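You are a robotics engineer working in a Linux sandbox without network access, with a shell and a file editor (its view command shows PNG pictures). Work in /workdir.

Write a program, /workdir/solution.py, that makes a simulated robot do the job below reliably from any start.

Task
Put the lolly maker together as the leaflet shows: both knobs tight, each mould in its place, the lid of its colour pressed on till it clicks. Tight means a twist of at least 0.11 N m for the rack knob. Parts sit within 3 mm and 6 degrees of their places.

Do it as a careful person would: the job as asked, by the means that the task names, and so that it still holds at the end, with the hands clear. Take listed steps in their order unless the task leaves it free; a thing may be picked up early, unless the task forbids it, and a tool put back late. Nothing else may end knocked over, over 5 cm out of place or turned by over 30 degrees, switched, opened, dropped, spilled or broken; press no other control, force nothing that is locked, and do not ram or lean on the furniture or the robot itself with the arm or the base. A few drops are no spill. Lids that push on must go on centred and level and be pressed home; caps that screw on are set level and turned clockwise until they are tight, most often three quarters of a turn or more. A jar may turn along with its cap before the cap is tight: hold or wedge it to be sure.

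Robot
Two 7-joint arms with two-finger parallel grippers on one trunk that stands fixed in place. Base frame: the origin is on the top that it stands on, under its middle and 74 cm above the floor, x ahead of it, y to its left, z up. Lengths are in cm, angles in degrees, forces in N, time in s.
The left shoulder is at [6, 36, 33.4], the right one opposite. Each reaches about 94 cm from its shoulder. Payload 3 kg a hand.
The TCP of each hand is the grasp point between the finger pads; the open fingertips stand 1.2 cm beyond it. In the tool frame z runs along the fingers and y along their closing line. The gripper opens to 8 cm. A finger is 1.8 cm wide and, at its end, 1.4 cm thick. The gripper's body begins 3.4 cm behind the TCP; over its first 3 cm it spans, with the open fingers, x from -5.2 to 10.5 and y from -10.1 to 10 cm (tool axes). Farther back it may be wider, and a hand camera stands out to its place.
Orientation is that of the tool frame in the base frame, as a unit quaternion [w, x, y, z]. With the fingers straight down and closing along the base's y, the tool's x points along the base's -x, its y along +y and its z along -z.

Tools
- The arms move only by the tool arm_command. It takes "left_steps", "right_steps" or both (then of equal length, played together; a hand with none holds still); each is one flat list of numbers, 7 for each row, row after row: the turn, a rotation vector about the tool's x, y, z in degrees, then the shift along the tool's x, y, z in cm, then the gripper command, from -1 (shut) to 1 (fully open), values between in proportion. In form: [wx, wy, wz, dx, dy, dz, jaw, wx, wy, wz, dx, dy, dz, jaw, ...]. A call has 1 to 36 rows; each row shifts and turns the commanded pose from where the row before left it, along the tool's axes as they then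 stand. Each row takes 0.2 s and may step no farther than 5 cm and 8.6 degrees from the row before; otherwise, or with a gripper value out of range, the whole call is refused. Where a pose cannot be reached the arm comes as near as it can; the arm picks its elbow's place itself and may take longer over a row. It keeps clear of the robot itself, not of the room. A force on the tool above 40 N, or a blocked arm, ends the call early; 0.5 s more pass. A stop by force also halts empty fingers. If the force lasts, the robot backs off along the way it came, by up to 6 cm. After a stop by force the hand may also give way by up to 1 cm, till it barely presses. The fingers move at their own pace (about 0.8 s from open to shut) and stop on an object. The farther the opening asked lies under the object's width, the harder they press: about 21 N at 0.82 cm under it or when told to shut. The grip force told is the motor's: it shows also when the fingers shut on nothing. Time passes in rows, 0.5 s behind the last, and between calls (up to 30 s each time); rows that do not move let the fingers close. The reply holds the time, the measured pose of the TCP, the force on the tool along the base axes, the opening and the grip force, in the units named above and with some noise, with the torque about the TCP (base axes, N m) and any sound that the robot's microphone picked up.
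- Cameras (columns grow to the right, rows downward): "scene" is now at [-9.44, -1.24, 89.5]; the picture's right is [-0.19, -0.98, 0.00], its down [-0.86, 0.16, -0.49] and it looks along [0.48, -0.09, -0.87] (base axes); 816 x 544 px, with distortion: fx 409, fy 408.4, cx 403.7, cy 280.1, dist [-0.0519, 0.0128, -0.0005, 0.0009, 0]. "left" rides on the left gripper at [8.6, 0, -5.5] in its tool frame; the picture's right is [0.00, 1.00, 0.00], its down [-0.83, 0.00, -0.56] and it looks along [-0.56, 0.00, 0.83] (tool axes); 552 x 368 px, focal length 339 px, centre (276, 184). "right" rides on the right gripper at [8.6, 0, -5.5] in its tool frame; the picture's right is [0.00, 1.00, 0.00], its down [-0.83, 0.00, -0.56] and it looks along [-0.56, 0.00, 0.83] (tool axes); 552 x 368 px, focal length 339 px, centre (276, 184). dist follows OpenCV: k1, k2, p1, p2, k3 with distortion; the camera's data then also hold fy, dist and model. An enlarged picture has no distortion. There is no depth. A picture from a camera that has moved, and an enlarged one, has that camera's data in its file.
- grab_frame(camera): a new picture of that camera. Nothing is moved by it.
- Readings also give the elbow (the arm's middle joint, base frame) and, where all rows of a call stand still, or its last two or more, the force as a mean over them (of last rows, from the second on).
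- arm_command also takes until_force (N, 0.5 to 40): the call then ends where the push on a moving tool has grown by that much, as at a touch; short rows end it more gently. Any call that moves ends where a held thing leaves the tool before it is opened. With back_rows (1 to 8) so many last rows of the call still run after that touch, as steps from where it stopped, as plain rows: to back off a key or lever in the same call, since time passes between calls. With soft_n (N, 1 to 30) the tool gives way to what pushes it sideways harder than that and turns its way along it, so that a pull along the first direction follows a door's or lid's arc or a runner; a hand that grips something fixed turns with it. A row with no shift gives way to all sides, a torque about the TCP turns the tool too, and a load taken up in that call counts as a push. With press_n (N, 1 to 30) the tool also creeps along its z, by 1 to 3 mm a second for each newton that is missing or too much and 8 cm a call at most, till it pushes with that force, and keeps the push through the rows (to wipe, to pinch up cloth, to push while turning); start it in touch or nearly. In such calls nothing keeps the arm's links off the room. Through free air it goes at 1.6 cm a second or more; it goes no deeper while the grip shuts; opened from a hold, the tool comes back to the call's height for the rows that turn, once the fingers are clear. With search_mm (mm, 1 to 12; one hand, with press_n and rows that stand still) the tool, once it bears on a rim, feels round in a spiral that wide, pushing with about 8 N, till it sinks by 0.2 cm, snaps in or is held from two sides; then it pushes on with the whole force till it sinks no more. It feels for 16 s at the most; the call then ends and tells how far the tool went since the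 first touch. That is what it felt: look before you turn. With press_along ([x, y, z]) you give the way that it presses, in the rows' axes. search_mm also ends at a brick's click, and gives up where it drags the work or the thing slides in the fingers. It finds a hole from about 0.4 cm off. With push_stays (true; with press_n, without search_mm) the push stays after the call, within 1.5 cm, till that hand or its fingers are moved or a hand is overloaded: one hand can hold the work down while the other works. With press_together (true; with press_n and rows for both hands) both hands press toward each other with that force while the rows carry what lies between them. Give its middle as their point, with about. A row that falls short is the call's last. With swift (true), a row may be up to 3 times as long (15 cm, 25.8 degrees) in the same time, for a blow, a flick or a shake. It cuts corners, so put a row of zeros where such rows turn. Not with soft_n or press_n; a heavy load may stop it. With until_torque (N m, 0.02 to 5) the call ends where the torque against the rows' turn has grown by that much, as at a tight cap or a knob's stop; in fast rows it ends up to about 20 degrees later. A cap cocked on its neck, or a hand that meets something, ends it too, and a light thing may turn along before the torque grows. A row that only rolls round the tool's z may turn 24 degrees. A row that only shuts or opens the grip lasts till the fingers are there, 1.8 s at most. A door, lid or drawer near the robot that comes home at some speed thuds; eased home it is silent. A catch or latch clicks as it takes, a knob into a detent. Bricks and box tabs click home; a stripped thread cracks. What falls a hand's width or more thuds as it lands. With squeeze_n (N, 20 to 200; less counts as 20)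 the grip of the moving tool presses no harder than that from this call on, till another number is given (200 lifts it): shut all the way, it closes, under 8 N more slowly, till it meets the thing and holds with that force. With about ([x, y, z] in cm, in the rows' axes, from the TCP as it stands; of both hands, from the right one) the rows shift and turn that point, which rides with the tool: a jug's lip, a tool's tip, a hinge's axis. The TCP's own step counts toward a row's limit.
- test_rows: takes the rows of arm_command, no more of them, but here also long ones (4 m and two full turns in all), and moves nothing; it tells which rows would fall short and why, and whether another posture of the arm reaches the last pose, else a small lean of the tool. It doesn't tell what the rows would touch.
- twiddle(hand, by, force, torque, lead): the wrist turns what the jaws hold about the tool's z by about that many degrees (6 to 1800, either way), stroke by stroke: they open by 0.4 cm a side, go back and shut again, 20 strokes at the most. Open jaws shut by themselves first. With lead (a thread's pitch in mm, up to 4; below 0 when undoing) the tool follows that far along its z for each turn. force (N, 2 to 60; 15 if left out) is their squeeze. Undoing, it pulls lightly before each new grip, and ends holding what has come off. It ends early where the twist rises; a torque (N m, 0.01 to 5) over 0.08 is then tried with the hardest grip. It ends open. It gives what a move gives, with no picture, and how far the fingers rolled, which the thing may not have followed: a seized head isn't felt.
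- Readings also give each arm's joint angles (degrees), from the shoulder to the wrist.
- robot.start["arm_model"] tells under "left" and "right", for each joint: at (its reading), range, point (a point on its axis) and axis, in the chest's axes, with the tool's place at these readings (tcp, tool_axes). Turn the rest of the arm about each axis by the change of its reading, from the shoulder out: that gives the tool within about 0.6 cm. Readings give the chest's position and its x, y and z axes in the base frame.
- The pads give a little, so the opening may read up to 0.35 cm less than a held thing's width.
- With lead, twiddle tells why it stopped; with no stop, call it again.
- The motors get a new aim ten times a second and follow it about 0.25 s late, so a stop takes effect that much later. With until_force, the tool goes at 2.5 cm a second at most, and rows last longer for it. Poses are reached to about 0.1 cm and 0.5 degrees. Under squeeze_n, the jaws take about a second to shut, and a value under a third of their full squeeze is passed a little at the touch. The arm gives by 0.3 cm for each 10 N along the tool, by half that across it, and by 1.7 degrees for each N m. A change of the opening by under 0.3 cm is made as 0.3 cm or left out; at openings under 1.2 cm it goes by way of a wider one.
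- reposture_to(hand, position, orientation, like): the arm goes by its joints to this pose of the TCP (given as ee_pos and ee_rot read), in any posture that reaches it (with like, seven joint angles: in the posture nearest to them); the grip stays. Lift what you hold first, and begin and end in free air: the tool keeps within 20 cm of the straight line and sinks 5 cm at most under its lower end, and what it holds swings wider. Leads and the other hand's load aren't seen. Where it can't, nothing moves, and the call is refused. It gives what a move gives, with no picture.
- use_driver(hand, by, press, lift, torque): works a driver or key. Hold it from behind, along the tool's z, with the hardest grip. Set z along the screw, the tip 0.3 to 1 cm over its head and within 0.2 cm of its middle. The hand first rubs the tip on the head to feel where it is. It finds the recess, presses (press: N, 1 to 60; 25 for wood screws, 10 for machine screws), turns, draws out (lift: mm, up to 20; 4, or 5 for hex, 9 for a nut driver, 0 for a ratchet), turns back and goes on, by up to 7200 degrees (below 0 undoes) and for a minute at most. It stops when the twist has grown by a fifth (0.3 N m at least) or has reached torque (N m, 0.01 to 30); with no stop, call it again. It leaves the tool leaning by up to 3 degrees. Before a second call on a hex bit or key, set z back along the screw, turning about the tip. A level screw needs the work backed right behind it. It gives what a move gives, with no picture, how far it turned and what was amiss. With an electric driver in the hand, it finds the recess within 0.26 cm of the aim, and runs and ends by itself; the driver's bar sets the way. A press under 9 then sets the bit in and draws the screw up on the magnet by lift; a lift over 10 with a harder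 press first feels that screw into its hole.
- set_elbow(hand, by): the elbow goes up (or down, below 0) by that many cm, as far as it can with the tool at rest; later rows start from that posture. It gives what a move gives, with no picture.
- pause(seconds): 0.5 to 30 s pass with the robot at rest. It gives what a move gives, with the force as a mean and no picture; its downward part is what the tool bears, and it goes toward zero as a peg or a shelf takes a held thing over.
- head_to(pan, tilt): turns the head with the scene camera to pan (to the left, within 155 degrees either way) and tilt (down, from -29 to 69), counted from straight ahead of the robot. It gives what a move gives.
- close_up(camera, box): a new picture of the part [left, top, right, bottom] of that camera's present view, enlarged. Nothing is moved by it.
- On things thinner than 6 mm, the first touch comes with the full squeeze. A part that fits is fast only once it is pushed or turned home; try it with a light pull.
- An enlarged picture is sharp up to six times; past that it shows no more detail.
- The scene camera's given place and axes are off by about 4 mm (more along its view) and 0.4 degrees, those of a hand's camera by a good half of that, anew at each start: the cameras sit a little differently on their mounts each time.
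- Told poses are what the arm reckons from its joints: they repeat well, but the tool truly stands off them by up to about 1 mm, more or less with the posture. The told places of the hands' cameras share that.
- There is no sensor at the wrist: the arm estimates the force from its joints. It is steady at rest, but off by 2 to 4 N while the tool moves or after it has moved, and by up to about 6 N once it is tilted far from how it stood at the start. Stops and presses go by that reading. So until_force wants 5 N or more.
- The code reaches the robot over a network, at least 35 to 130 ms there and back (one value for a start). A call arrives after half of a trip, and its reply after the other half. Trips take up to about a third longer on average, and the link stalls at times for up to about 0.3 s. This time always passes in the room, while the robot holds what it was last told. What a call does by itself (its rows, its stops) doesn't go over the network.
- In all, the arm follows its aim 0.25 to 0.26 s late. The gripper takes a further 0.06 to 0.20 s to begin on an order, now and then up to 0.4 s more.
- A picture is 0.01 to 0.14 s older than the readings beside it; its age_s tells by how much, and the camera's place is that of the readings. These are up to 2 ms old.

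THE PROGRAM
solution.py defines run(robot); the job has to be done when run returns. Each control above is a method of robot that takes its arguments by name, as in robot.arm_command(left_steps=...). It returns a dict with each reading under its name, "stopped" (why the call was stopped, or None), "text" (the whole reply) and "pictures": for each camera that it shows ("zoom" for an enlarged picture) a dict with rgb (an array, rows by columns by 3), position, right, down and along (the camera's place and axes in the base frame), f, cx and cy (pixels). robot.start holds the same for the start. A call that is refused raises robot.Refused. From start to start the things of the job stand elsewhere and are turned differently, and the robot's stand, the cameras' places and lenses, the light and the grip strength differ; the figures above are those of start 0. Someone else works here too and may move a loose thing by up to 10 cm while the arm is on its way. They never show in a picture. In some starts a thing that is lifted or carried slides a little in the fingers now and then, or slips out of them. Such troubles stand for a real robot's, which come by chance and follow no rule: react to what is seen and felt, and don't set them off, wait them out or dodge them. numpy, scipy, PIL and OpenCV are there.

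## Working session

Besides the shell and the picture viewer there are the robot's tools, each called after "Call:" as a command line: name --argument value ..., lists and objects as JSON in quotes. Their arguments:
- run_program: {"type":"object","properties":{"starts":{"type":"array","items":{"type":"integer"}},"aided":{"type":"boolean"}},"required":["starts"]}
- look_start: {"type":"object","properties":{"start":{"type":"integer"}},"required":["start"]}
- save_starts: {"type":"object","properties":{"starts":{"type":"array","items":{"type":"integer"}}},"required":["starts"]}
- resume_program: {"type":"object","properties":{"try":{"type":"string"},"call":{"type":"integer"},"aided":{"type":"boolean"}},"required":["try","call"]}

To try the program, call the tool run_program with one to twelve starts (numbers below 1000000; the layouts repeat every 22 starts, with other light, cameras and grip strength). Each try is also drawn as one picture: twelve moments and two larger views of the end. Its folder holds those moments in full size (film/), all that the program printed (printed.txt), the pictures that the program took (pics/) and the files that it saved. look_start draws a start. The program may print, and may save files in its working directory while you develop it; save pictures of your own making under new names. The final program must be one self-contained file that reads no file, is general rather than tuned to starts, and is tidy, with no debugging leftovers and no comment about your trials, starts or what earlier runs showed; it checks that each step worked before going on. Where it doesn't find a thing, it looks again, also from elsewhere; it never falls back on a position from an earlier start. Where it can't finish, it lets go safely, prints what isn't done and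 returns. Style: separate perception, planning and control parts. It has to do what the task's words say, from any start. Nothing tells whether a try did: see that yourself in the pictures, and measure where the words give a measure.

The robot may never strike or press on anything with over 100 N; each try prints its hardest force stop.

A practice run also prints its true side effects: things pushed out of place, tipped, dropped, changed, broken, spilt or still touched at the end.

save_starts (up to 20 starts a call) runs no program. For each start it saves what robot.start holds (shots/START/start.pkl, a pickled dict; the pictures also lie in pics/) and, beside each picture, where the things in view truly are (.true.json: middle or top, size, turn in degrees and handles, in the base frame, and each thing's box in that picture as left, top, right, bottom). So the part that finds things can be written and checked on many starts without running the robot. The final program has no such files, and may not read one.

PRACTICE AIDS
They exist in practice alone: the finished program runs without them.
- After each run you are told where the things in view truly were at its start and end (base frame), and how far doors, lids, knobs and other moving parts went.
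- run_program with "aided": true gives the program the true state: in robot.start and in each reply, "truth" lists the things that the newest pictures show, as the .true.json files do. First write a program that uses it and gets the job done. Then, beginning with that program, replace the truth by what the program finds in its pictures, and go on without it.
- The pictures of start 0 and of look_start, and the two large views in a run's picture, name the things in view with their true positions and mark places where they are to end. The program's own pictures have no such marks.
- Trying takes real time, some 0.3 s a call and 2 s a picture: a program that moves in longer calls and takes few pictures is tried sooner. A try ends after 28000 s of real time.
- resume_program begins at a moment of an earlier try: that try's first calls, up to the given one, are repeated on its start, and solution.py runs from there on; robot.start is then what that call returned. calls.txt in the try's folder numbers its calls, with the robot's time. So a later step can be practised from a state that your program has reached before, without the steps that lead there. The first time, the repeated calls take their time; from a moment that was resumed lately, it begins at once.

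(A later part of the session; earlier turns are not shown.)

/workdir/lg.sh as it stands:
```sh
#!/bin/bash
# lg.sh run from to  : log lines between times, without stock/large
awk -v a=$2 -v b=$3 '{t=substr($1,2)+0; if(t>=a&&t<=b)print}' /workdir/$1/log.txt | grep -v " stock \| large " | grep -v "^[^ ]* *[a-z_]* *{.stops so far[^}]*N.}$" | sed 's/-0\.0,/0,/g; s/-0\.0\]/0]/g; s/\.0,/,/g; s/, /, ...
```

```bash
cd /workdir && cat src/12_search*
```

```text
# ======================================================================
# Perception: finding the things
# ======================================================================

PART_COLOURS = (*COLOURS, "blue")


class Table:
    """The table's outline: the rectangle round the green that the scene camera sees."""

    def __init__(self, view):
        green = cv2.morphologyEx((view.maps["table"] > 0.6) * view.open, cv2.MORPH_OPEN, np.ones((5, 5), np.uint8))
        _, labels, stats, _ = cv2.connectedComponentsWithStats(green)
        areas = stats[:, cv2.CC_STAT_AREA] * (np.arange(len(stats)) > 0)
        rows, columns = np.nonzero(areas[labels] > 0.1 * areas.max())
        if not len(rows):
            raise Trouble("the table does not show")
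        points = view.on_level(np.column_stack([columns, rows]), 0)[:, :2]
        self.corners = cv2.convexHull(cv2.boxPoints(cv2.minAreaRect(points.astype(np.float32))))[:, 0].astype(float)
        edges = np.roll(self.corners, -1, 0) - self.corners
        self.normals = unit(np.stack([edges[:, 1], -edges[:, 0]], 1))

    def room(self, points):
        """How far inside the outline each point lies."""
        return ((self.corners * self.normals).sum(1) - np.asarray(points)[..., :2] @ self.normals.T).min(-1)

    def beyond(self, way):
        """Boxes to keep out of past the edge that faces this way: low furniture may adjoin, with tall things on it."""
        k = (self.normals @ way[:2]).argmax()
        edge = flat_pose(*self.corners[k], 0, heading_of(self.normals[k]))
        return [box_between((past, -150, 0), (past + 40, 150, height)).moved(edge) for past, height in ((2, 19), (9, 40))]

    def grid(self, spacing, margin):
        ticks = [np.arange(low, high, spacing) for low, high in zip(self.corners.min(0), self.corners.max(0))]
        points = np.stack(np.meshgrid(*ticks, [0.0]), -1).reshape(-1, 3)
        return points[self.room(points) > margin]


def coloured_places(view, table, known):
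    """The places on the table where the view shows a part's colour that no known thing accounts for."""
    coloured = (sum(view.maps[colour] for colour in PART_COLOURS) > 0.6) * unaccounted(view, known)
    rows, columns = np.nonzero(cv2.erode(coloured, np.ones((3, 3), np.uint8)))
    points = view.on_level(np.column_stack([columns, rows]), 3.0)
    points = np.unique(np.rint(points[(table.room(points) > -1) & (points[:, 0] > 0)] / 3), axis=0) * 3
    return points * (1, 1, 0)


def unseen_places(views, table, standing):
    """The free places on the table of which none of the views gives a near look."""
    places = table.grid(5, 1) + Z
    places = places[(distance_to(solids_of(standing), places + Z) > 0.5) & (places[:, 0] > 0)]
    for view in views:
        if len(places):
            near = np.array([view.scale(place) > 7 for place in places]) & view.shows(view.project(places))
            places = places[~near | hidden_by(solids_of(standing), places, view.pose.p)]
    return places * (1, 1, 0)


def spots_covering(points, radius):
    """A few spots such that every point is within the radius of one."""
    spots = []
    while len(points):
        near = norm(points[:, None] - points) < radius
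        best = near[near.sum(1).argmax()]
        spots.append(points[best].mean(0))
        points = points[~best]
    return spots


def unaccounted(view, known):
    return view.open * (1 - cv2.dilate(view.silhouette(solids_of(known)), np.ones((5, 5), np.uint8)))


def evidence(view, material, known=()):
    """Per pixel, the evidence for and against a material; what may merely hide it counts as neither."""
    covers = {*PART_COLOURS, "wood" if material in PART_COLOURS else material} - {material}
    found = view.maps[material]
    if material in COLOURS:    # glints leave gaps in the colour
        found = cv2.morphologyEx(found, cv2.MORPH_CLOSE, np.ones((7, 7), np.uint8))
    against = np.clip(1 - found - 0.85 * sum(view.maps[name] for name in covers), 0, 1)
    return np.dstack([found, against]) * unaccounted(view, known)[..., None]


class Area:
    """A grid of cells over part of the table, on which the views' evidence is added up."""

    def __init__(self, corners, cell):
        self.low, self.cell = np.min(corners, 0)[:2], cell
        self.size = tuple(int(n) + 1 for n in np.ptp(corners, axis=0)[:2] / cell)

    def votes(self, views, images, z):
        total = 0
        for view, image in zip(views, images):
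            lens = np.array([[view.f, 0, view.middle[0] - 0.5], [0, view.f, view.middle[1] - 0.5], [0, 0, 1]])
            plane = np.transpose([self.cell * X, self.cell * Y, vec(*self.low, z) - view.pose.p])
            total = total + cv2.warpPerspective(image, lens @ view.pose.R.T @ plane, self.size,
                                                flags=cv2.INTER_LINEAR | cv2.WARP_INVERSE_MAP)
        return total[..., 0], total[..., 1]

    def place(self, row, column):
        return self.low + self.cell * np.stack([column, row], -1)


def level_template(boxes, z, holes=(), band=99.0):
    """Points at one height inside the boxes (no deeper than band), and points just outside them."""
    points = np.stack(np.meshgrid(*[np.arange(-16.1, 16.1, 0.5)] * 2, [z]), -1).reshape(-1, 3)
    gap = distance_to([Box(Pose(box.pose.p * (1, 1, 0)), (*box.half[:2], 99)) for box in boxes], points)
    gap = np.max([gap, -band - gap, *(BORE - norm(points[:, :2] - hole) for hole in holes)], 0)
    return points[gap < -0.1], points[(gap > 0.3) & (gap < 1.3)]


def leaflet_template():
    def grid(xs, ys):
        return np.array([(x, y, 0.0) for x in xs for y in ys])
    across, beside, heights = range(-20, 21, 2), (-23.5, -22.5, 22.5, 23.5), (3, 12, 21, 28.5)
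    return (np.vstack([LEAFLET_FACE(grid(across, heights)), grid(across, (1, 9, 17.5))]),
            np.vstack([LEAFLET_FACE(grid(across, [31.5])), LEAFLET_FACE(grid(beside, heights)),
                       grid(across, (-1.5, 20.5)), grid(beside, (1, 9, 17.5))]))


# For each large thing: its material, its template, and the angle after which it looks the same.
RIM = level_template(SOLIDS["tray"], TRAY_TOP, band=TRAY_RIM)
TEMPLATES = {"stand": ("white", level_template(SOLIDS["stand"][:1], PLATE_TOP), 180),
             "rack": ("blue", level_template(SOLIDS["rack"][:2], RACK_THICK, SEATS), 180),
             "tray": ("wood", RIM, 180),
             "holders": ("wood", [np.vstack(p) for p in zip(RIM, level_template(SOLIDS["holders"], HOLDER_TOP))], 360),
             "leaflet": ("grey", leaflet_template(), 360)}
ATTACHED = {"holders": [Thing("tray", "wood", HOME)]}


def views_of(point, views, most=6):
    """The views that show a point best."""
    showing = [view for view in views if view.shows(view.project(point[None]))[0]]
    return sorted(showing, key=lambda view: -view.scale(point))[:most]


def find_large(kind, views, table, known=(), heights=(0.0,)):
    """The best fit of a large thing, from the places where its template matches best; or None."""
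    material, (inside, outside), period = TEMPLATES[kind]
    area = Area(table.corners, 1.0 if kind == "leaflet" else 0.5)
    images = [evidence(view, material, known) for view in views]
    points = np.vstack([inside, outside])
    weights = np.repeat([0.5 / len(inside), -0.5 / len(outside)], [len(inside), len(outside)])
    half = int(norm(points[:, :2]).max() / area.cell) + 1
    places = area.place(*np.indices(area.size[::-1]))
    on_table, peaks = table.room(places) > 0, []
    for height in heights:
        levels = {z: area.votes(views, images, z + height) for z in np.unique(points[:, 2])}
        for yaw in np.arange(0, period, 3):
            cells = np.rint(points @ turn(Z, yaw).T / area.cell).astype(int) + half
            score = 0
            for z, (yes, no) in levels.items():
                kernel, here = np.zeros((2 * half + 1,) * 2, np.float32), points[:, 2] == z
                np.add.at(kernel, (cells[here, 1], cells[here, 0]), weights[here])
                score = score + cv2.filter2D((yes - no) / (yes + no + 0.5), -1, kernel, borderType=cv2.BORDER_CONSTANT)
            peak = np.unravel_index((score * on_table).argmax(), score.shape)
            peaks.append((score[peak], flat_pose(*places[peak], height, yaw)))
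    fits, least = [], max(0.2, 0.7 * max(score for score, _ in peaks))
    while peaks and len(fits) < 4:
        score, pose = max(peaks, key=lambda peak: peak[0])
        if score < least:
            break
        peaks = [(s, p) for s, p in peaks if norm(p.p - pose.p) > 5 or abs((p.yaw - pose.yaw + 45) % period - 45) > 15]
        found = fit(Thing(kind, material, pose), views_of(pose.p, views), LEVEL if kind == "rack" else RESTING,
                    (1.2, 0.8, 0.5, 0.3, 0.2), known, ATTACHED.get(kind, ()))
        fits.append((score + found.support, found))
        log("  large", kind, pose.p, pose.yaw, score, "->", found.thing.pose.p, found.thing.pose.yaw, found.support, found.seen)  #DEV
    return max(fits, key=lambda entry: entry[0])[1] if fits else None


def rings(*radii_and_heights):
    return np.vstack([circle(radius, z, 6 if radius else 1) for radius, z in radii_and_heights])


# For each small part: points inside it, points just outside it, and the tilts at which to look for it.
PROBES = {"mould": (rings((0.9, 0.5), (1.1, 3.3), (1.3, 6.1)),
                    rings((2.3, 1.0), (2.6, 5.6), (0, -1.0), (0, 7.6)), (0, 25, 55, 78, 90, 180)),
          "lid": (rings((1.6, 0.2), *((0, z) for z in (3, 2.2, 1.4, 0.2, -1, -1.8, -2.6, -3.4, -4.2))),
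                  rings((2.0, 2.6), (1.8, -3.0), (3.0, 0.2), (0, 4.6), (0, -6.0)), (0, 15, 45, 70, 85, 100, 115, 130, 155)),
          "knob": (rings((0.9, 0.45), (0.9, 1.15)), rings((2.1, 0.75), (0, -0.9), (0, 2.4)), (0, 30, 60, 90))}


def guesses(kind, volume, area, anchors, count):
    """The poses of a part that agree best with the voted volume, all different."""
    inside, outside, tilts = PROBES[kind]
    points = np.vstack([inside, outside]) - (0, 0, MIDDLE[kind] * (kind != "lid"))
    weights = np.repeat([1 / len(inside), -0.35 / len(outside)], [len(inside), len(outside)])
    axes = np.array([direction(heading, tilt) for tilt in tilts for heading in range(0, 360, 20 if tilt % 180 else 360)])
    offsets = np.rint([points @ swing(Z, axis).T / area.cell for axis in axes]).astype(int)[..., ::-1]
    pad = np.abs(offsets).max()
    padded = np.pad(volume, pad, constant_values=-1)
    strides = np.array(padded.strides) // padded.itemsize
    starts = (anchors + pad) @ strides
    scores = np.array([padded.ravel()[starts[:, None] + offset @ strides] @ weights for offset in offsets])
    places = np.column_stack([area.place(anchors[:, 1], anchors[:, 2]), (anchors[:, 0] + 0.5) * area.cell])
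    found = []
    for _ in range(count):
        a, k = np.unravel_index(scores.argmax(), scores.shape)
        if scores[a, k] < 0.2:
            break
        found.append(axis_pose(places[k] - axes[a] * MIDDLE[kind] * (kind != "lid"), axes[a]))
        scores[np.ix_(angle_between(axes, axes[a]) < 40, norm(places - places[k]) < 2.2)] = -9
    return found


def is_possible(part, others):
    """Whether a part could be there: above the table, and inside nothing but a hole made for it."""
    inside = PROBES[part.kind][0]
    lowest = {"lid": 0.0, "mould": 5.0}.get(part.kind, -9) if part.pose.tilt < 25 else -9
    return (part.pose(inside)[:, 2].min() > -0.2
            and distance_to(solids_of(others), part.pose(inside[inside[:, 2] > lowest])).min() > -0.3)


def hole_marks(view, points):
    """How clearly the view shows a knob's hole, a small dark spot in blue, at each of the points (0 to 1)."""
    uv = view.project(points)
    ring = uv[:, None] + circle(0.6 * view.scale(points.mean(0)), 0, 8)[:, :2]
    contrast = sample(view.maps["bright"], ring).min(1) - sample(view.maps["bright"], uv[None])[0]
    return np.clip(contrast, 0, 1) * sample(view.maps["blue"], ring).min(1) * view.shows(uv)


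def by_its_hole(found, views, around):
    """A knob's outline says little about its axis; if its hole shows somewhere else, it is fitted afresh from there."""
    knob, middle = found.thing, MIDDLE["knob"]
    axes = np.array([direction(heading, tilt) for tilt in range(5, 120, 10)
                     for heading in np.arange(0, 360, 10 / np.sin(np.radians(tilt)))])
    marks = sum(hole_marks(view, knob.centre + middle * axes) * (axes @ unit(view.pose.p - knob.centre) > 0.3) for view in views)
    axis = unit((marks > 0.8 * marks.max()) @ axes)
    if marks.max() < max(0.9, 0.4 * len(views)) or abs(axis @ knob.pose.axis) > np.cos(np.radians(25)):
        return found
    afresh = fit(knob.at(axis_pose(knob.centre - middle * axis, axis)), views, around=around)
    return afresh if afresh.support > found.support - 0.15 else found


def knobs_on_rack(stand, views):
    """The knobs on the mounted rack, blue on blue: on a stud one shows by its outline, elsewhere by its hole."""
    def near(point):
        return [view for view in views_of(point, views) if view.scale(point) > 8]

    def knob_at(x, y, z):
        return Thing("knob", "blue", stand.pose @ Pose((x, y, z)))

    around = [stand, Thing("rack", "blue", stand.pose @ Pose((0, 0, POST_TOP)))]
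    fits = [fit(knob, near(knob.centre), UPRIGHT_ON_STAND, around=around) for knob in (knob_at(*at, RACK_TOP + 0.3) for at in STUDS)]
    knobs = [found.thing for found in fits if found.good and found.thing.pose.p[2] > RACK_TOP - 0.3]
    places = np.stack(np.meshgrid(*(np.arange(-half, half, 0.12) for half in SOLIDS["rack"][0].half[:2]), [RACK_TOP]), -1).reshape(-1, 3)
    marks = np.zeros(len(places)) + sum(hole_marks(view, stand.pose(places + KNOB_HEIGHT * Z)) for view in near(stand.centre))
    return knobs + [knob_at(*places[marks.argmax()])] * int(marks.max() > 1.4)


def refine(part, views, around, freedom=FREE):
    """Fits a part; it is taken to stand on end, on the table or a tray, if that fits about as well."""
    found, is_knob = fit(part, views, freedom, around=around), part.kind == "knob"
    if is_knob and found.support:
        found = by_its_hole(found, views, around)
    part = found.thing
    lean = min(part.pose.tilt, 180 - part.pose.tilt) if is_knob else part.pose.tilt
    if lean < (25 if is_knob else 10):
        middle = MIDDLE.get(part.kind, 0)
        band = part.pose((0, 0, middle + KNOB_CHAMFER / 2 * is_knob))
        stances = [(floor + middle + up * KNOB_CHAMFER / 2 * is_knob - band[2], floor + middle, up)
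                   for floor in (0.0, TRAY_TOP) for up in (1, -1)[:1 + is_knob]]
        miss, height, up = min(stances, key=lambda stance: abs(stance[0]) - 0.06 * stance[2])
        rests = abs(miss) < 0.5
        height, up = (height, up) if rests else (part.centre[2], 1)
        rot = turn(Z, part.pose.yaw) @ turn(X, 90 - 90 * up)
        standing = part.at(Pose((*part.centre[:2], height - up * middle), rot))
        standing = fit(standing, views, RESTING if rests else LEVEL, (0.5, 0.3, 0.2, 0.12), around)
        if standing.support > found.support - 0.06:
            found = standing
    return Fit(replace(found.thing, views=tuple(views)), found.support, found.seen)


def explained(part, views, images):
    """How much fresh colour (square cm, summed over the views) the part accounts for, and what share of it that is."""
    gain = size = 0.0
    for view, image in zip(views, images):
        if view.shows(view.project(part.centre[None]))[0]:
            yes, no = image[view.silhouette(part.solids) > 0].sum(0) / max(view.scale(part.centre), 9) ** 2
            gain, size = gain + yes - 1.5 * no, size + yes + no + min(view.scale(part.centre) / 9, 1) ** 2
    return gain, gain / max(size, 1e-6)


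def is_gone(thing, views):
    """Whether the views show clearly that a thing is not where it was."""
    images = []
    for view in views:
        image, doubt = evidence(view, thing.colour), 2 * int(view.camera.slack * view.scale(thing.centre)) + 3
        kernel = np.ones((doubt, doubt), np.uint8)
        images.append(np.dstack([cv2.dilate(image[..., 0], kernel), cv2.erode(image[..., 1], kernel)]))
    return explained(thing, views, images)[1] < -0.25


def propose(colour, views, images, area, table):
    """Guesses at the parts of one colour, a few for each lump in the voted volume."""
    yes, no = np.swapaxes([area.votes(views, images, z) for z in np.arange(0.25, 11, 0.5)], 0, 1)
    volume = np.maximum((yes - 2.5 * no) / (yes + no + 0.7), -1)
    solid = (volume > 0.2) & (yes > 1.2) & (table.room(area.place(*np.indices(yes.shape[1:]))) > -3)
    labels, count = ndimage.label(solid, np.ones((3, 3, 3)))
    weights = ndimage.sum(yes, labels, range(1, count + 1))
    lumps = [np.argwhere(labels == k + 1) for k in np.argsort(-weights)[:8] if weights[k] > 15]
    return [Thing(kind, colour, pose) for lump in lumps for kind in (("knob",) if colour == "blue" else ("mould", "lid"))
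            for pose in guesses(kind, volume, area, lump[::len(lump) // 1500 + 1], 4)]


def find_parts(views, table, known, remembered=()):
    """The moulds, lids and knobs on the table, apart from the known things.

    Remembered parts that the views show well compete with fresh guesses; the others stay unless they are gone.
    """
    area = Area(table.corners, 0.5)
    remembered = [part for part in remembered if not is_gone(part, views)]
    found = [part for part in remembered if sum(view.scale(part.centre) > 9 for view in views_of(part.centre, views)) < 2]
    for colour in PART_COLOURS:
        own = [part for part in remembered if part.colour == colour and part not in found]
        tried, fits = [], []

        def fresh_evidence():
            same = [thing for thing in (*known, *found) if thing.colour == colour or thing.kind == "leaflet"]
            return [evidence(view, colour, same) for view in views]

        images = fresh_evidence()
        for _ in range(3):
            before = len(found)
            for guess in own + propose(colour, views, images, area, table):
                if not any(guess.kind == old.kind and norm(guess.centre - old.centre) < 0.6
                           and angle_between(guess.pose.axis, old.pose.axis) < 10 for old in tried):
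                    tried.append(guess)
                    fits.append(refine(guess, views_of(guess.centre, views, 5), [*known, *found]))
            while True:
                rated = [(*explained(f.thing, views, images), f) for f in fits
                         if f.support > 0.3 and is_possible(f.thing, [*known, *found])]
                rated = [(gain * (0.5 + f.support), f) for gain, share, f in rated if gain > 5 and share > (0.15 if f.good else 0.35)]
                fits = [f for _, f in rated]
                if not rated:
                    break
                found.append(max(rated, key=lambda entry: entry[0])[1].thing)
                if _VERB[0]: _g, _f = max(rated, key=lambda entry: entry[0]); log("  part", _f.thing, _f.thing.centre, "tilt", _f.thing.pose.tilt, "gain", _g, "share", explained(_f.thing, views, images)[1], "sup", _f.support, len(tried))  #DEV
                images = fresh_evidence()
            if len(found) == before:
                break
        for part in own:
            if is_possible(part, found):
                found.append(part)
    return found


def slid_poses(thing, tool, views, around, count=3):
    """The poses to which a thing may have slid and swung between the pads that agree best with the views."""
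    inside, outside, _ = PROBES[thing.kind]
    weights = np.repeat([1 / len(inside), -0.35 / len(outside)], [len(inside), len(outside)])
    held, ticks = tool.inverse() @ thing.pose, np.arange(-2.8, 2.9, 0.4)
    shifts, swings = map(np.array, zip(*(((x, 0, z), swung) for x in ticks for z in ticks for swung in range(-100, 101, 10))))
    rots = turn(Y, swings[:, None])
    uv = [view.project(tool(held(np.vstack([inside, outside])) @ np.swapaxes(rots, 1, 2) + shifts[:, None])) for view in views]
    alike = [other for other in around if other.colour == thing.colour]
    scores = sum((sample(evidence(view, thing.colour, alike), at) @ (1, -1) * view.shows(at)) @ weights
                 for view, at in zip(views, uv)) - norm(shifts) / 30 - np.abs(swings) / 600
    scores[distance_to(thing.at(held).solids, np.einsum("nij,ni->nj", rots, 0.3 * Z - shifts)) > 1.0] = -9
    poses = []
    for _ in range(count):
        k = scores.argmax()
        poses.append(tool @ Pose(shifts[k], rots[k]) @ held)
        scores[(norm(shifts - shifts[k]) < 1.0) & (np.abs(swings - swings[k]) < 25)] = -9
    return poses


# How far one view may show a held thing off its grip: cm along, degrees about (across it, the closing line, its axis).
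# A mould's outline says little about its distance, so at first it is only let slide along its axis.
PLAY = {"rack": (0.3, 0.04, 0.5, 0.7, 6, 0.7), "knob": (0.1, 0.02, 0.3, 0.3, 6, 0.3),
        "mould": (0.012, 0.04, 0.5, 0.7, 5, 0.7), "lid": (0.3, 0.04, 0.5, 0.7, 5, 40)}
WIDE_PLAY = {"rack": (0.6, 0.4, 1, 9, 9, 2), "knob": (0.3, 0.05, 0.3, 1, 6, 0.3),
             "mould": (0.3, 0.12, 0.5, 2.5, 6, 0.7), "lid": (0.3, 0.12, 0.5, 2.5, 6, 40)}
SMALL_SLIPS = ((0.6, 0), (0, 18), (0, -18), (0.4, 40), (0.4, -40))    # cm down, degrees swung


def find_held(thing, tool, views, around):
    """Fits a thing that is held at the tool: between the pads it can slide and swing, and the thin rack can tip.

    The farther a fit lies from the grip, the better it has to be.
    """
    def best_from(poses, play):
        fits, hinge = [], tool.R[:, 1]
        for pose, roll in itertools.product(poses, (0, 90) if thing.kind == "lid" else (0,)):
            across = unit(np.cross(hinge, pose.axis + 0.01 * tool.axis))
            fits.append(fit(thing.at(pose @ flat_pose(0, 0, 0, roll)), views, play, (0.6, 0.4, 0.25, 0.15, 0.1), around,
                            axes=np.column_stack([across, hinge, np.cross(across, hinge)])))
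        return max(fits, key=lambda found: found.sureness)

    def slipped(down, swung, tipped=0):
        return tool.shifted(-down * Z) @ Pose(R=turn(Y, swung) @ turn(X, tipped)) @ tool.inverse() @ thing.pose

    play = (PLAY if len(views) == 1 else WIDE_PLAY)[thing.kind]
    best = best_from([thing.pose], play)
    if best.support < 0.75 and best.seen > 0.08:
        found = best_from([slipped(*slip) for slip in SMALL_SLIPS], play)
        best = found if found.sureness > max(0.65, best.support + 0.2) else best
    if best.sureness < 0.65 and thing.kind != "knob":
        starts = ([slipped(0.2, swung, tipped) for swung in range(-20, 21, 10) for tipped in range(-20, 21, 10)]
                  if thing.kind == "rack" else [thing.pose, *slid_poses(thing, tool, views, around)])
        found = best_from(starts, WIDE_PLAY[thing.kind])
        best = found if found.sureness > max(0.85, best.sureness + 0.3) and found.seen > 0.2 else best
    return best


def shows_mouth(mould, lid, view):
    """Whether the bright rim and dark inside of a mould show at its place, under a lid that is held over it."""
    rim = view.project(mould.pose(circle(1.55, MOULD_HEIGHT, 60)))
    inward = unit(rim.mean(0) - rim)
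    free = sample(unaccounted(view, [lid]), rim[None])[0] > 0
    found = find_edges(view, "bright", rim[free], inward[free], 0.25 * view.scale(mould.centre))[1]
    log("  mouth?", free.sum(), found.mean())  #DEV
    return bool(found.mean() > 0.65)


PLAN_PANEL = (5.5, 21.0, 0.0, 9.0)


def read_plan(view, leaflet):
    """The colour for each seat, from the leaflet's drawing of the finished maker from above; or None."""
    left, right, bottom, top = PLAN_PANEL
    step = 0.05
    panel = np.stack(np.meshgrid(np.arange(left, right, step), np.arange(bottom, top, step), [0.0]), -1)[:, :, 0]
    uv = view.project((leaflet.pose @ LEAFLET_FACE)(panel))
    discs = []
    for colour in COLOURS:
        patch = ndimage.binary_fill_holes((sample(view.maps[colour], uv) > 0.5) & view.shows(uv))
        patch = cv2.morphologyEx(patch.astype(np.uint8), cv2.MORPH_OPEN, np.ones((9, 9), np.uint8))
        _, _, stats, middles = cv2.connectedComponentsWithStats(patch)
        discs += [(*(middle * step), colour) for stat, middle in zip(stats[1:], middles[1:])
                  if 1.4 < stat[cv2.CC_STAT_AREA] * step ** 2 < 5.0 and stat[2:4].max() * step < 2.7]
    discs.sort(key=lambda disc: -disc[1])
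    rows = [sorted(discs[:3]), sorted(discs[3:])]
    if len(discs) != len(SEATS) or any(np.ptp([disc[1] for disc in row]) > 1.0 for row in rows):
        return None
    return [disc[2] for row in rows for disc in row]


def stripe_side(stand, views):
    """+1 or -1 for the side of the stand, along its y, that bears the blue stripe; 0 if neither shows it."""
    blue = {}
    for side in (-1, 1):
        band = stand.pose(np.array([(x, 5.85 * side, z) for x in np.arange(-4, 4.1, 0.5) for z in (0.3, 0.4, 0.5)]))
        facing = [view for view in views if unit(stand.pose.local(view.pose.p) - (0, 5.8 * side, 0))[1] * side > 0.2]
        blue[side] = max([(sample(view.maps["blue"], view.project(band)[None]) * view.shows(view.project(band))).mean()
                          for view in facing], default=0.0)
    side = max(blue, key=blue.get)
    log("  stripe", blue)  #DEV
    return side if blue[side] > 0.15 + 2 * blue[-side] else 0
```

```bash
cd /workdir && ./lg.sh runs/035_start129 473 531 | head -50; cat _v.py; python _v.py runs/035_start129 480 522 12
```

```text
[473] STEP the right knob
[473] pick knob [65.19,36.58,0.92] tilt 15.06 left place 0 2.64 4.84 cost 3.87 [-27.66,23.25,25.22,124.42,7.57,27.16,-67.53]
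[486] confirm knob [65.19,36.58,0.92] shift 0.03 sup 1.0 1.0 share 0.78
[486] joint [65.18,36.59,0.75] tilt 0.0 sup 0.94
[486] pick knob [65.18,36.59,0.75] tilt 0.0 left place -16 2.64 4.84 cost 3.8 [-30.62,23.86,28.17,124.66,6.65,26.34,-66.83]
[489] confirm knob [65.18,36.59,0.75] shift 0.09 sup 1.0 1.0 share 0.72
[489] joint [65.2,36.56,0.75] tilt 0.0 sup 0.95
[496] advance left short [0,0,-0.02] force [1,0.9,-0.6]
[497] closed left gap 2.44 for 2.64 force [0.9,1.1,-0.5]
[500] held [0.02,0,0.06] [0,-2.07,0] sup 0.81 0.48 gap 2.44
[500] STEP the right knob
[500] place left [57.04,10.48,6.81] tilt 13.93 4.04 cost 0.96 [-13.74,22.5,38.01,125.94,-0.19,32.64,-76.19]
[504] stand [0.07,0.11,0] 0.12 sup 0.99 0.77
[504] held [-0.36,0,-0.01] [0.01,-19.34,0] sup 1.0 0.45 gap 2.44
[504] place left [57.07,10.55,6.77] tilt 5.4 4.04 cost 0.97 [-18.04,26.26,46.1,122.44,-36.32,42.43,-85.33]
[508] stand [-0.04,-0.06,0] 0.01 sup 0.94 0.36
[508] held [0,0,-0.15] [0,-0.39,0.0] sup 0.32 0.22 gap 2.44
[513] advance left short [-0.06,-0.01,-0.02] force [-1.4,-0.3,0.7]
[513] stand [-0.01,0.03,-0.01] -0.12 sup 0.88 0.18
[513] held [0,0,0.0] [0,0,0.0] sup 0.0 0.03 gap 2.44
[517] STOP row 9 (left hand): force 
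[517] sunk [0,0.01,1.03] force [0.5,0,-0.3]
[521] stand [0.01,0,0] 0.1 sup 0.97 0.5
[521] seated knob [0,0,-0.74] tilt 0.05 sup 0.64 0.32
[521] TROUBLE the knob does not sit at the right height 
[531] stand [0.04,0.01,-0.01] -0.04 sup 0.95 0.63
[531] mounted 2 loose 13
[531] STEP the right knob
[531] pick knob [59.41,12.42,1.32] tilt 89.9 left pass 100 2.64 4.84 cost 16.67 [-2.35,22.97,26.62,123.64,-33.15,32.59,-107.85]
from off import *
import sys
run,t0,t1=sys.argv[1],float(sys.argv[2]),float(sys.argv[3])
V=at(run,t0,t1)
print([(v.n,round(v.t),v.tag,v.camera.name if hasattr(v,'camera') else '') for v in V])
save('a.png',[pic(v) for v in V[:int(sys.argv[4]) if len(sys.argv)>4 else 6]],3,0.9)
[(51, 486, 'confirm', 'left'), (52, 489, 'confirm', 'left'), (53, 500, 'held', 'left'), (54, 504, 'aim', 'left'), (55, 508, 'aim', 'left'), (56, 513, 'aim', 'left'), (57, 521, 'seated', 'left')]
```

View /workdir/a.png

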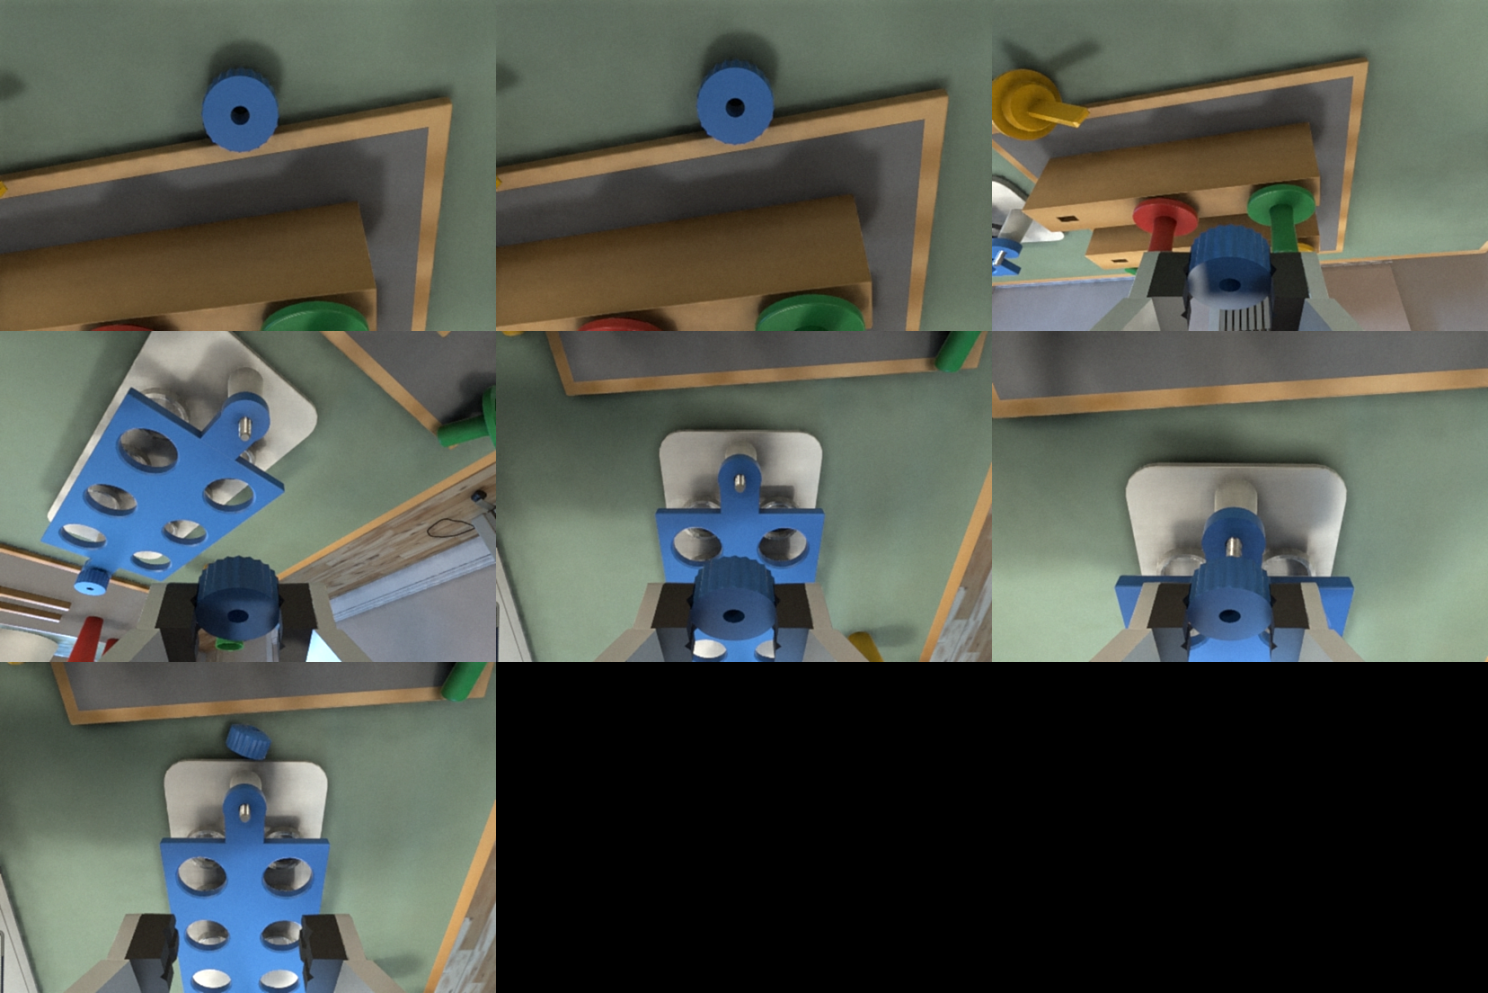

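```bash
cd /workdir && for d in runs/02[2-9]_* runs/03[0-9]_*; do [ -f $d/log.txt ] && awk -v d=$(basename $d) '/STEP/{k=($0~/knob/)} k&&/sunk/{s=s" "$5"/"$3$4} k&&/seated knob/&&s!=""{gsub(/[\[\],]/," ",s); printf "%s %s -> %s sup %s\n", d, s, $6, $10; s=""}' $d/log.txt; done | sed 's/_start/ /; s/  */ /g' | cut -c1-150
```

```text
024 46 0.61 / 0.15 -0.08 -> 0.55] sup 1.0
024 46 0.55 / -0.0 0.04 -> 0.35] sup 0.94
024 47 0.61 / 0.04 -0.01 -> 0.51] sup 1.0
024 47 0.58 / 0.05 0.04 -> 0.47] sup 1.0
024 48 0.53 / -0.05 0.07 -> 0.53] sup 1.0
024 48 0.63 / 0.01 0.04 -> 0.34] sup 1.0
024 51 0.67 / 0.04 -0.01 -> 0.64] sup 1.0
024 51 1.04 / -0.02 0.03 -> 0.28] sup 0.93
024 55 1.12 / 0.07 0.03 0.6 / -0.06 -0.03 -> 0.73] sup 1.0
024 58 0.52 / -0.08 0.0 -> 0.67] sup 1.0
024 65 0.6 / -0.04 -0.0 -> 0.53] sup 1.0
024 65 1.02 / 0.06 0.02 -> 0.53] sup 1.0
027 100 0.59 / 0.05 0.04 -> 0.51] sup 1.0
027 100 1.08 / 0.02 0.01 -> 0.44] sup 1.0
027 88 1.04 / -0.01 0.01 -> 0.59] sup 1.0
027 88 0.58 / -0.02 0.03 -> 0.56] sup 0.96
027 94 0.62 / 0.01 -0.05 -> 0.4] sup 0.92
027 94 1.07 / -0.02 0.02 -> 0.53] sup 1.0
027 96 1.06 / 0.06 -0.05 -> 0.59] sup 0.96
027 96 1.04 / 0.05 -0.01 -> 0.7] sup 1.0
027 97 0.95 / -0.03 -0.0 -> 0.49] sup 1.0
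027 97 1.1 / 0.02 -0.05 -> 0.57] sup 1.0
027 98 0.59 / -0.04 0.0 -> 0.58] sup 1.0
027 98 0.56 / -0.01 0.01 -> 0.57] sup 1.0
027 99 0.66 / -0.02 -0.06 -> 0.65] sup 1.0
028 47 0.56 / 0.04 -0.02 -> 0.44] sup 0.97
028 47 1.01 / 0.02 -0.01 -> 0.5] sup 1.0
028 88 1.01 / -0.05 -0.03 -> 0.55] sup 1.0
028 88 0.64 / 0.05 -0.01 -> 0.39] sup 1.0
028 97 0.54 / -0.04 -0.01 -> 0.49] sup 1.0
028 97 0.62 / 0.02 0.02 -> 0.64] sup 1.0
028 99 0.63 / -0.03 0.0 -> 0.7] sup 1.0
028 99 1.13 / -0.01 -0.04 1.08 / 0.05 0.09 -> 0.57] sup 1.0
029 101 0.65 / -0.06 -0.09 -> 0.44] sup 0.64
029 101 0.58 / 0.01 -0.0 -> 0.29] sup 0.97
029 102 1.09 / 0.0 -0.06 -> 0.57] sup 1.0
029 102 1.19 / 0.05 -0.05 1.1 / -0.03 -0.04 -> 0.52] sup 1.0
029 103 0.65 / -0.01 -0.04 -> 0.55] sup 1.0
029 103 0.63 / -0.08 0.04 -> 0.53] sup 0.96
029 104 1.1 / -0.04 -0.03 -> 0.58] sup 1.0
029 104 0.35 / 0.05 0.04 -> 0.49] sup 1.0
029 105 1.2 / 0.02 0.03 1.1 / 0.03 -0.11 1.19 / -0.06 -0.0 1.19 / -0.06 -0.0 1.06 / 0.11 -0.11 -> 0.64] sup 1.0
029 105 0.66 / 0.0 0.04 -> 0.68] sup 1.0
029 106 0.61 / -0.09 -0.05 -> 0.58] sup 1.0
029 106 0.54 / -0.03 -0.0 -> 0.48] sup 1.0
029 121 0.58 / -0.04 0.0 -> 0.67] sup 0.98
029 121 0.62 / -0.02 0.02 -> 0.66] sup 1.0
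030 101 0.59 / -0.02 -0.04 -> 0.6] sup 0.83
030 101 1.07 / 0.06 0.01 -> 0.36] sup 0.96
030 103 0.63 / -0.02 -0.1 -> 0.51] sup 1.0
030 103 1.9 / -0.01 0.04 1.91 / -0.01 0.02 1.87 / 0.0 -0.01 1.88 / 0.01 -0.0 1.88 / 0.12 0.04 1.86 / -0.03 -0.06 1.89 / -0.07 0.06 1.89 / -0.04 0.03 1
030 105 0.96 / -0.02 -0.08 -> 0.67] sup 1.0
030 105 1.12 / 0.0 0.01 1.12 / 0.05 0.01 1.11 / 0.02 -0.02 1.1 / 0.06 0.02 1.18 / -0.05 -0.03 1.18 / 0.06 0.05 1.16 / -0.04 -0.0 1.15 / -0.02 -0.03 1.
030 121 0.63 / 0.0 -0.01 -> 0.6] sup 1.0
030 121 0.61 / 0.02 0.07 -> 0.67] sup 1.0
034 107 1.13 / 0.04 -0.03 0.67 / -0.04 -0.03 -> 0.7] sup 1.0
034 107 1.83 / 0.04 -0.06 1.81 / -0.07 0.09 1.81 / -0.02 -0.02 1.81 / -0.02 -0.03 1.74 / -0.05 -0.02 1.76 / 0.0 -0.05 1.76 / 0.04 0.03 1.78 / -0.01 -0
034 108 0.63 / 0.05 -0.01 -> 0.6] sup 1.0
034 108 1.61 / 0.04 -0.0 1.61 / 0.03 -0.0 1.57 / 0.0 -0.02 1.57 / 0.01 -0.02 1.6 / 0.02 0.01 1.6 / 0.02 0.01 1.6 / 0.03 0.04 1.6 / 0.03 0.01 1.59 / 0.
034 108 1.02 / -0.06 0.02 -> 0.78] sup 1.0
034 114 1.0 / 0.06 0.0 -> 0.44] sup 1.0
034 114 0.65 / -0.07 0.03 -> 0.27] sup 1.0
034 117 0.66 / -0.03 -0.05 -> 0.66] sup 1.0
034 117 0.73 / -0.01 0.01 -> 0.49] sup 1.0
034 123 0.6 / -0.04 -0.1 -> 0.59] sup 1.0
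034 123 0.58 / 0.02 -0.02 -> 0.47] sup 0.96
034 124 1.46 / -0.01 0.04 1.46 / -0.01 0.05 1.49 / 0.04 0.04 1.44 / -0.05 0.01 1.37 / -0.01 0.05 1.36 / 0.01 0.02 1.38 / 0.01 0.07 1.33 / -0.09 -0.04 
034 124 1.03 / 0.07 0.03 -> 0.6] sup 1.0
034 143 0.63 / 0.04 0.01 -> 0.63] sup 1.0
035 129 0.62 / -0.02 -0.03 -> 0.59] sup 1.0
035 129 1.03 / -0.0 0.01 -> -0.74] sup 0.64
035 130 0.66 / -0.02 -0.06 -> 0.65] sup 1.0
035 130 1.02 / 0.06 0.07 -> 0.44] sup 1.0
035 131 1.13 / -0.01 0.0 0.63 / -0.08 0.02 -> 0.46] sup 1.0
035 131 0.44 / 0.02 0.01 -> 0.44] sup 0.96
035 133 0.64 / -0.03 0.0 -> 0.53] sup 1.0
035 133 1.16 / 0.05 0.04 1.22 / -0.03 0.02 1.11 / 0.02 -0.02 1.1 / 0.02 -0.01 -> 0.62] sup 1.0
035 134 0.62 / -0.05 -0.06 -> 0.75] sup 1.0
035 134 0.58 / 0.04 0.06 -> 0.03] sup 0.97
035 145 0.69 / 0.07 -0.02 -> 0.46] sup 0.74
035 145 0.59 / -0.08 0.03 -> 0.5] sup 0.97
035 165 1.01 / -0.02 0.03 -> -1.38] sup 0.67
035 165 1.07 / 0.03 -0.07 -> 0.67] sup 1.0
035 165 -0.19 / 0.02 0.12 -> -0.29] sup 0.96
```

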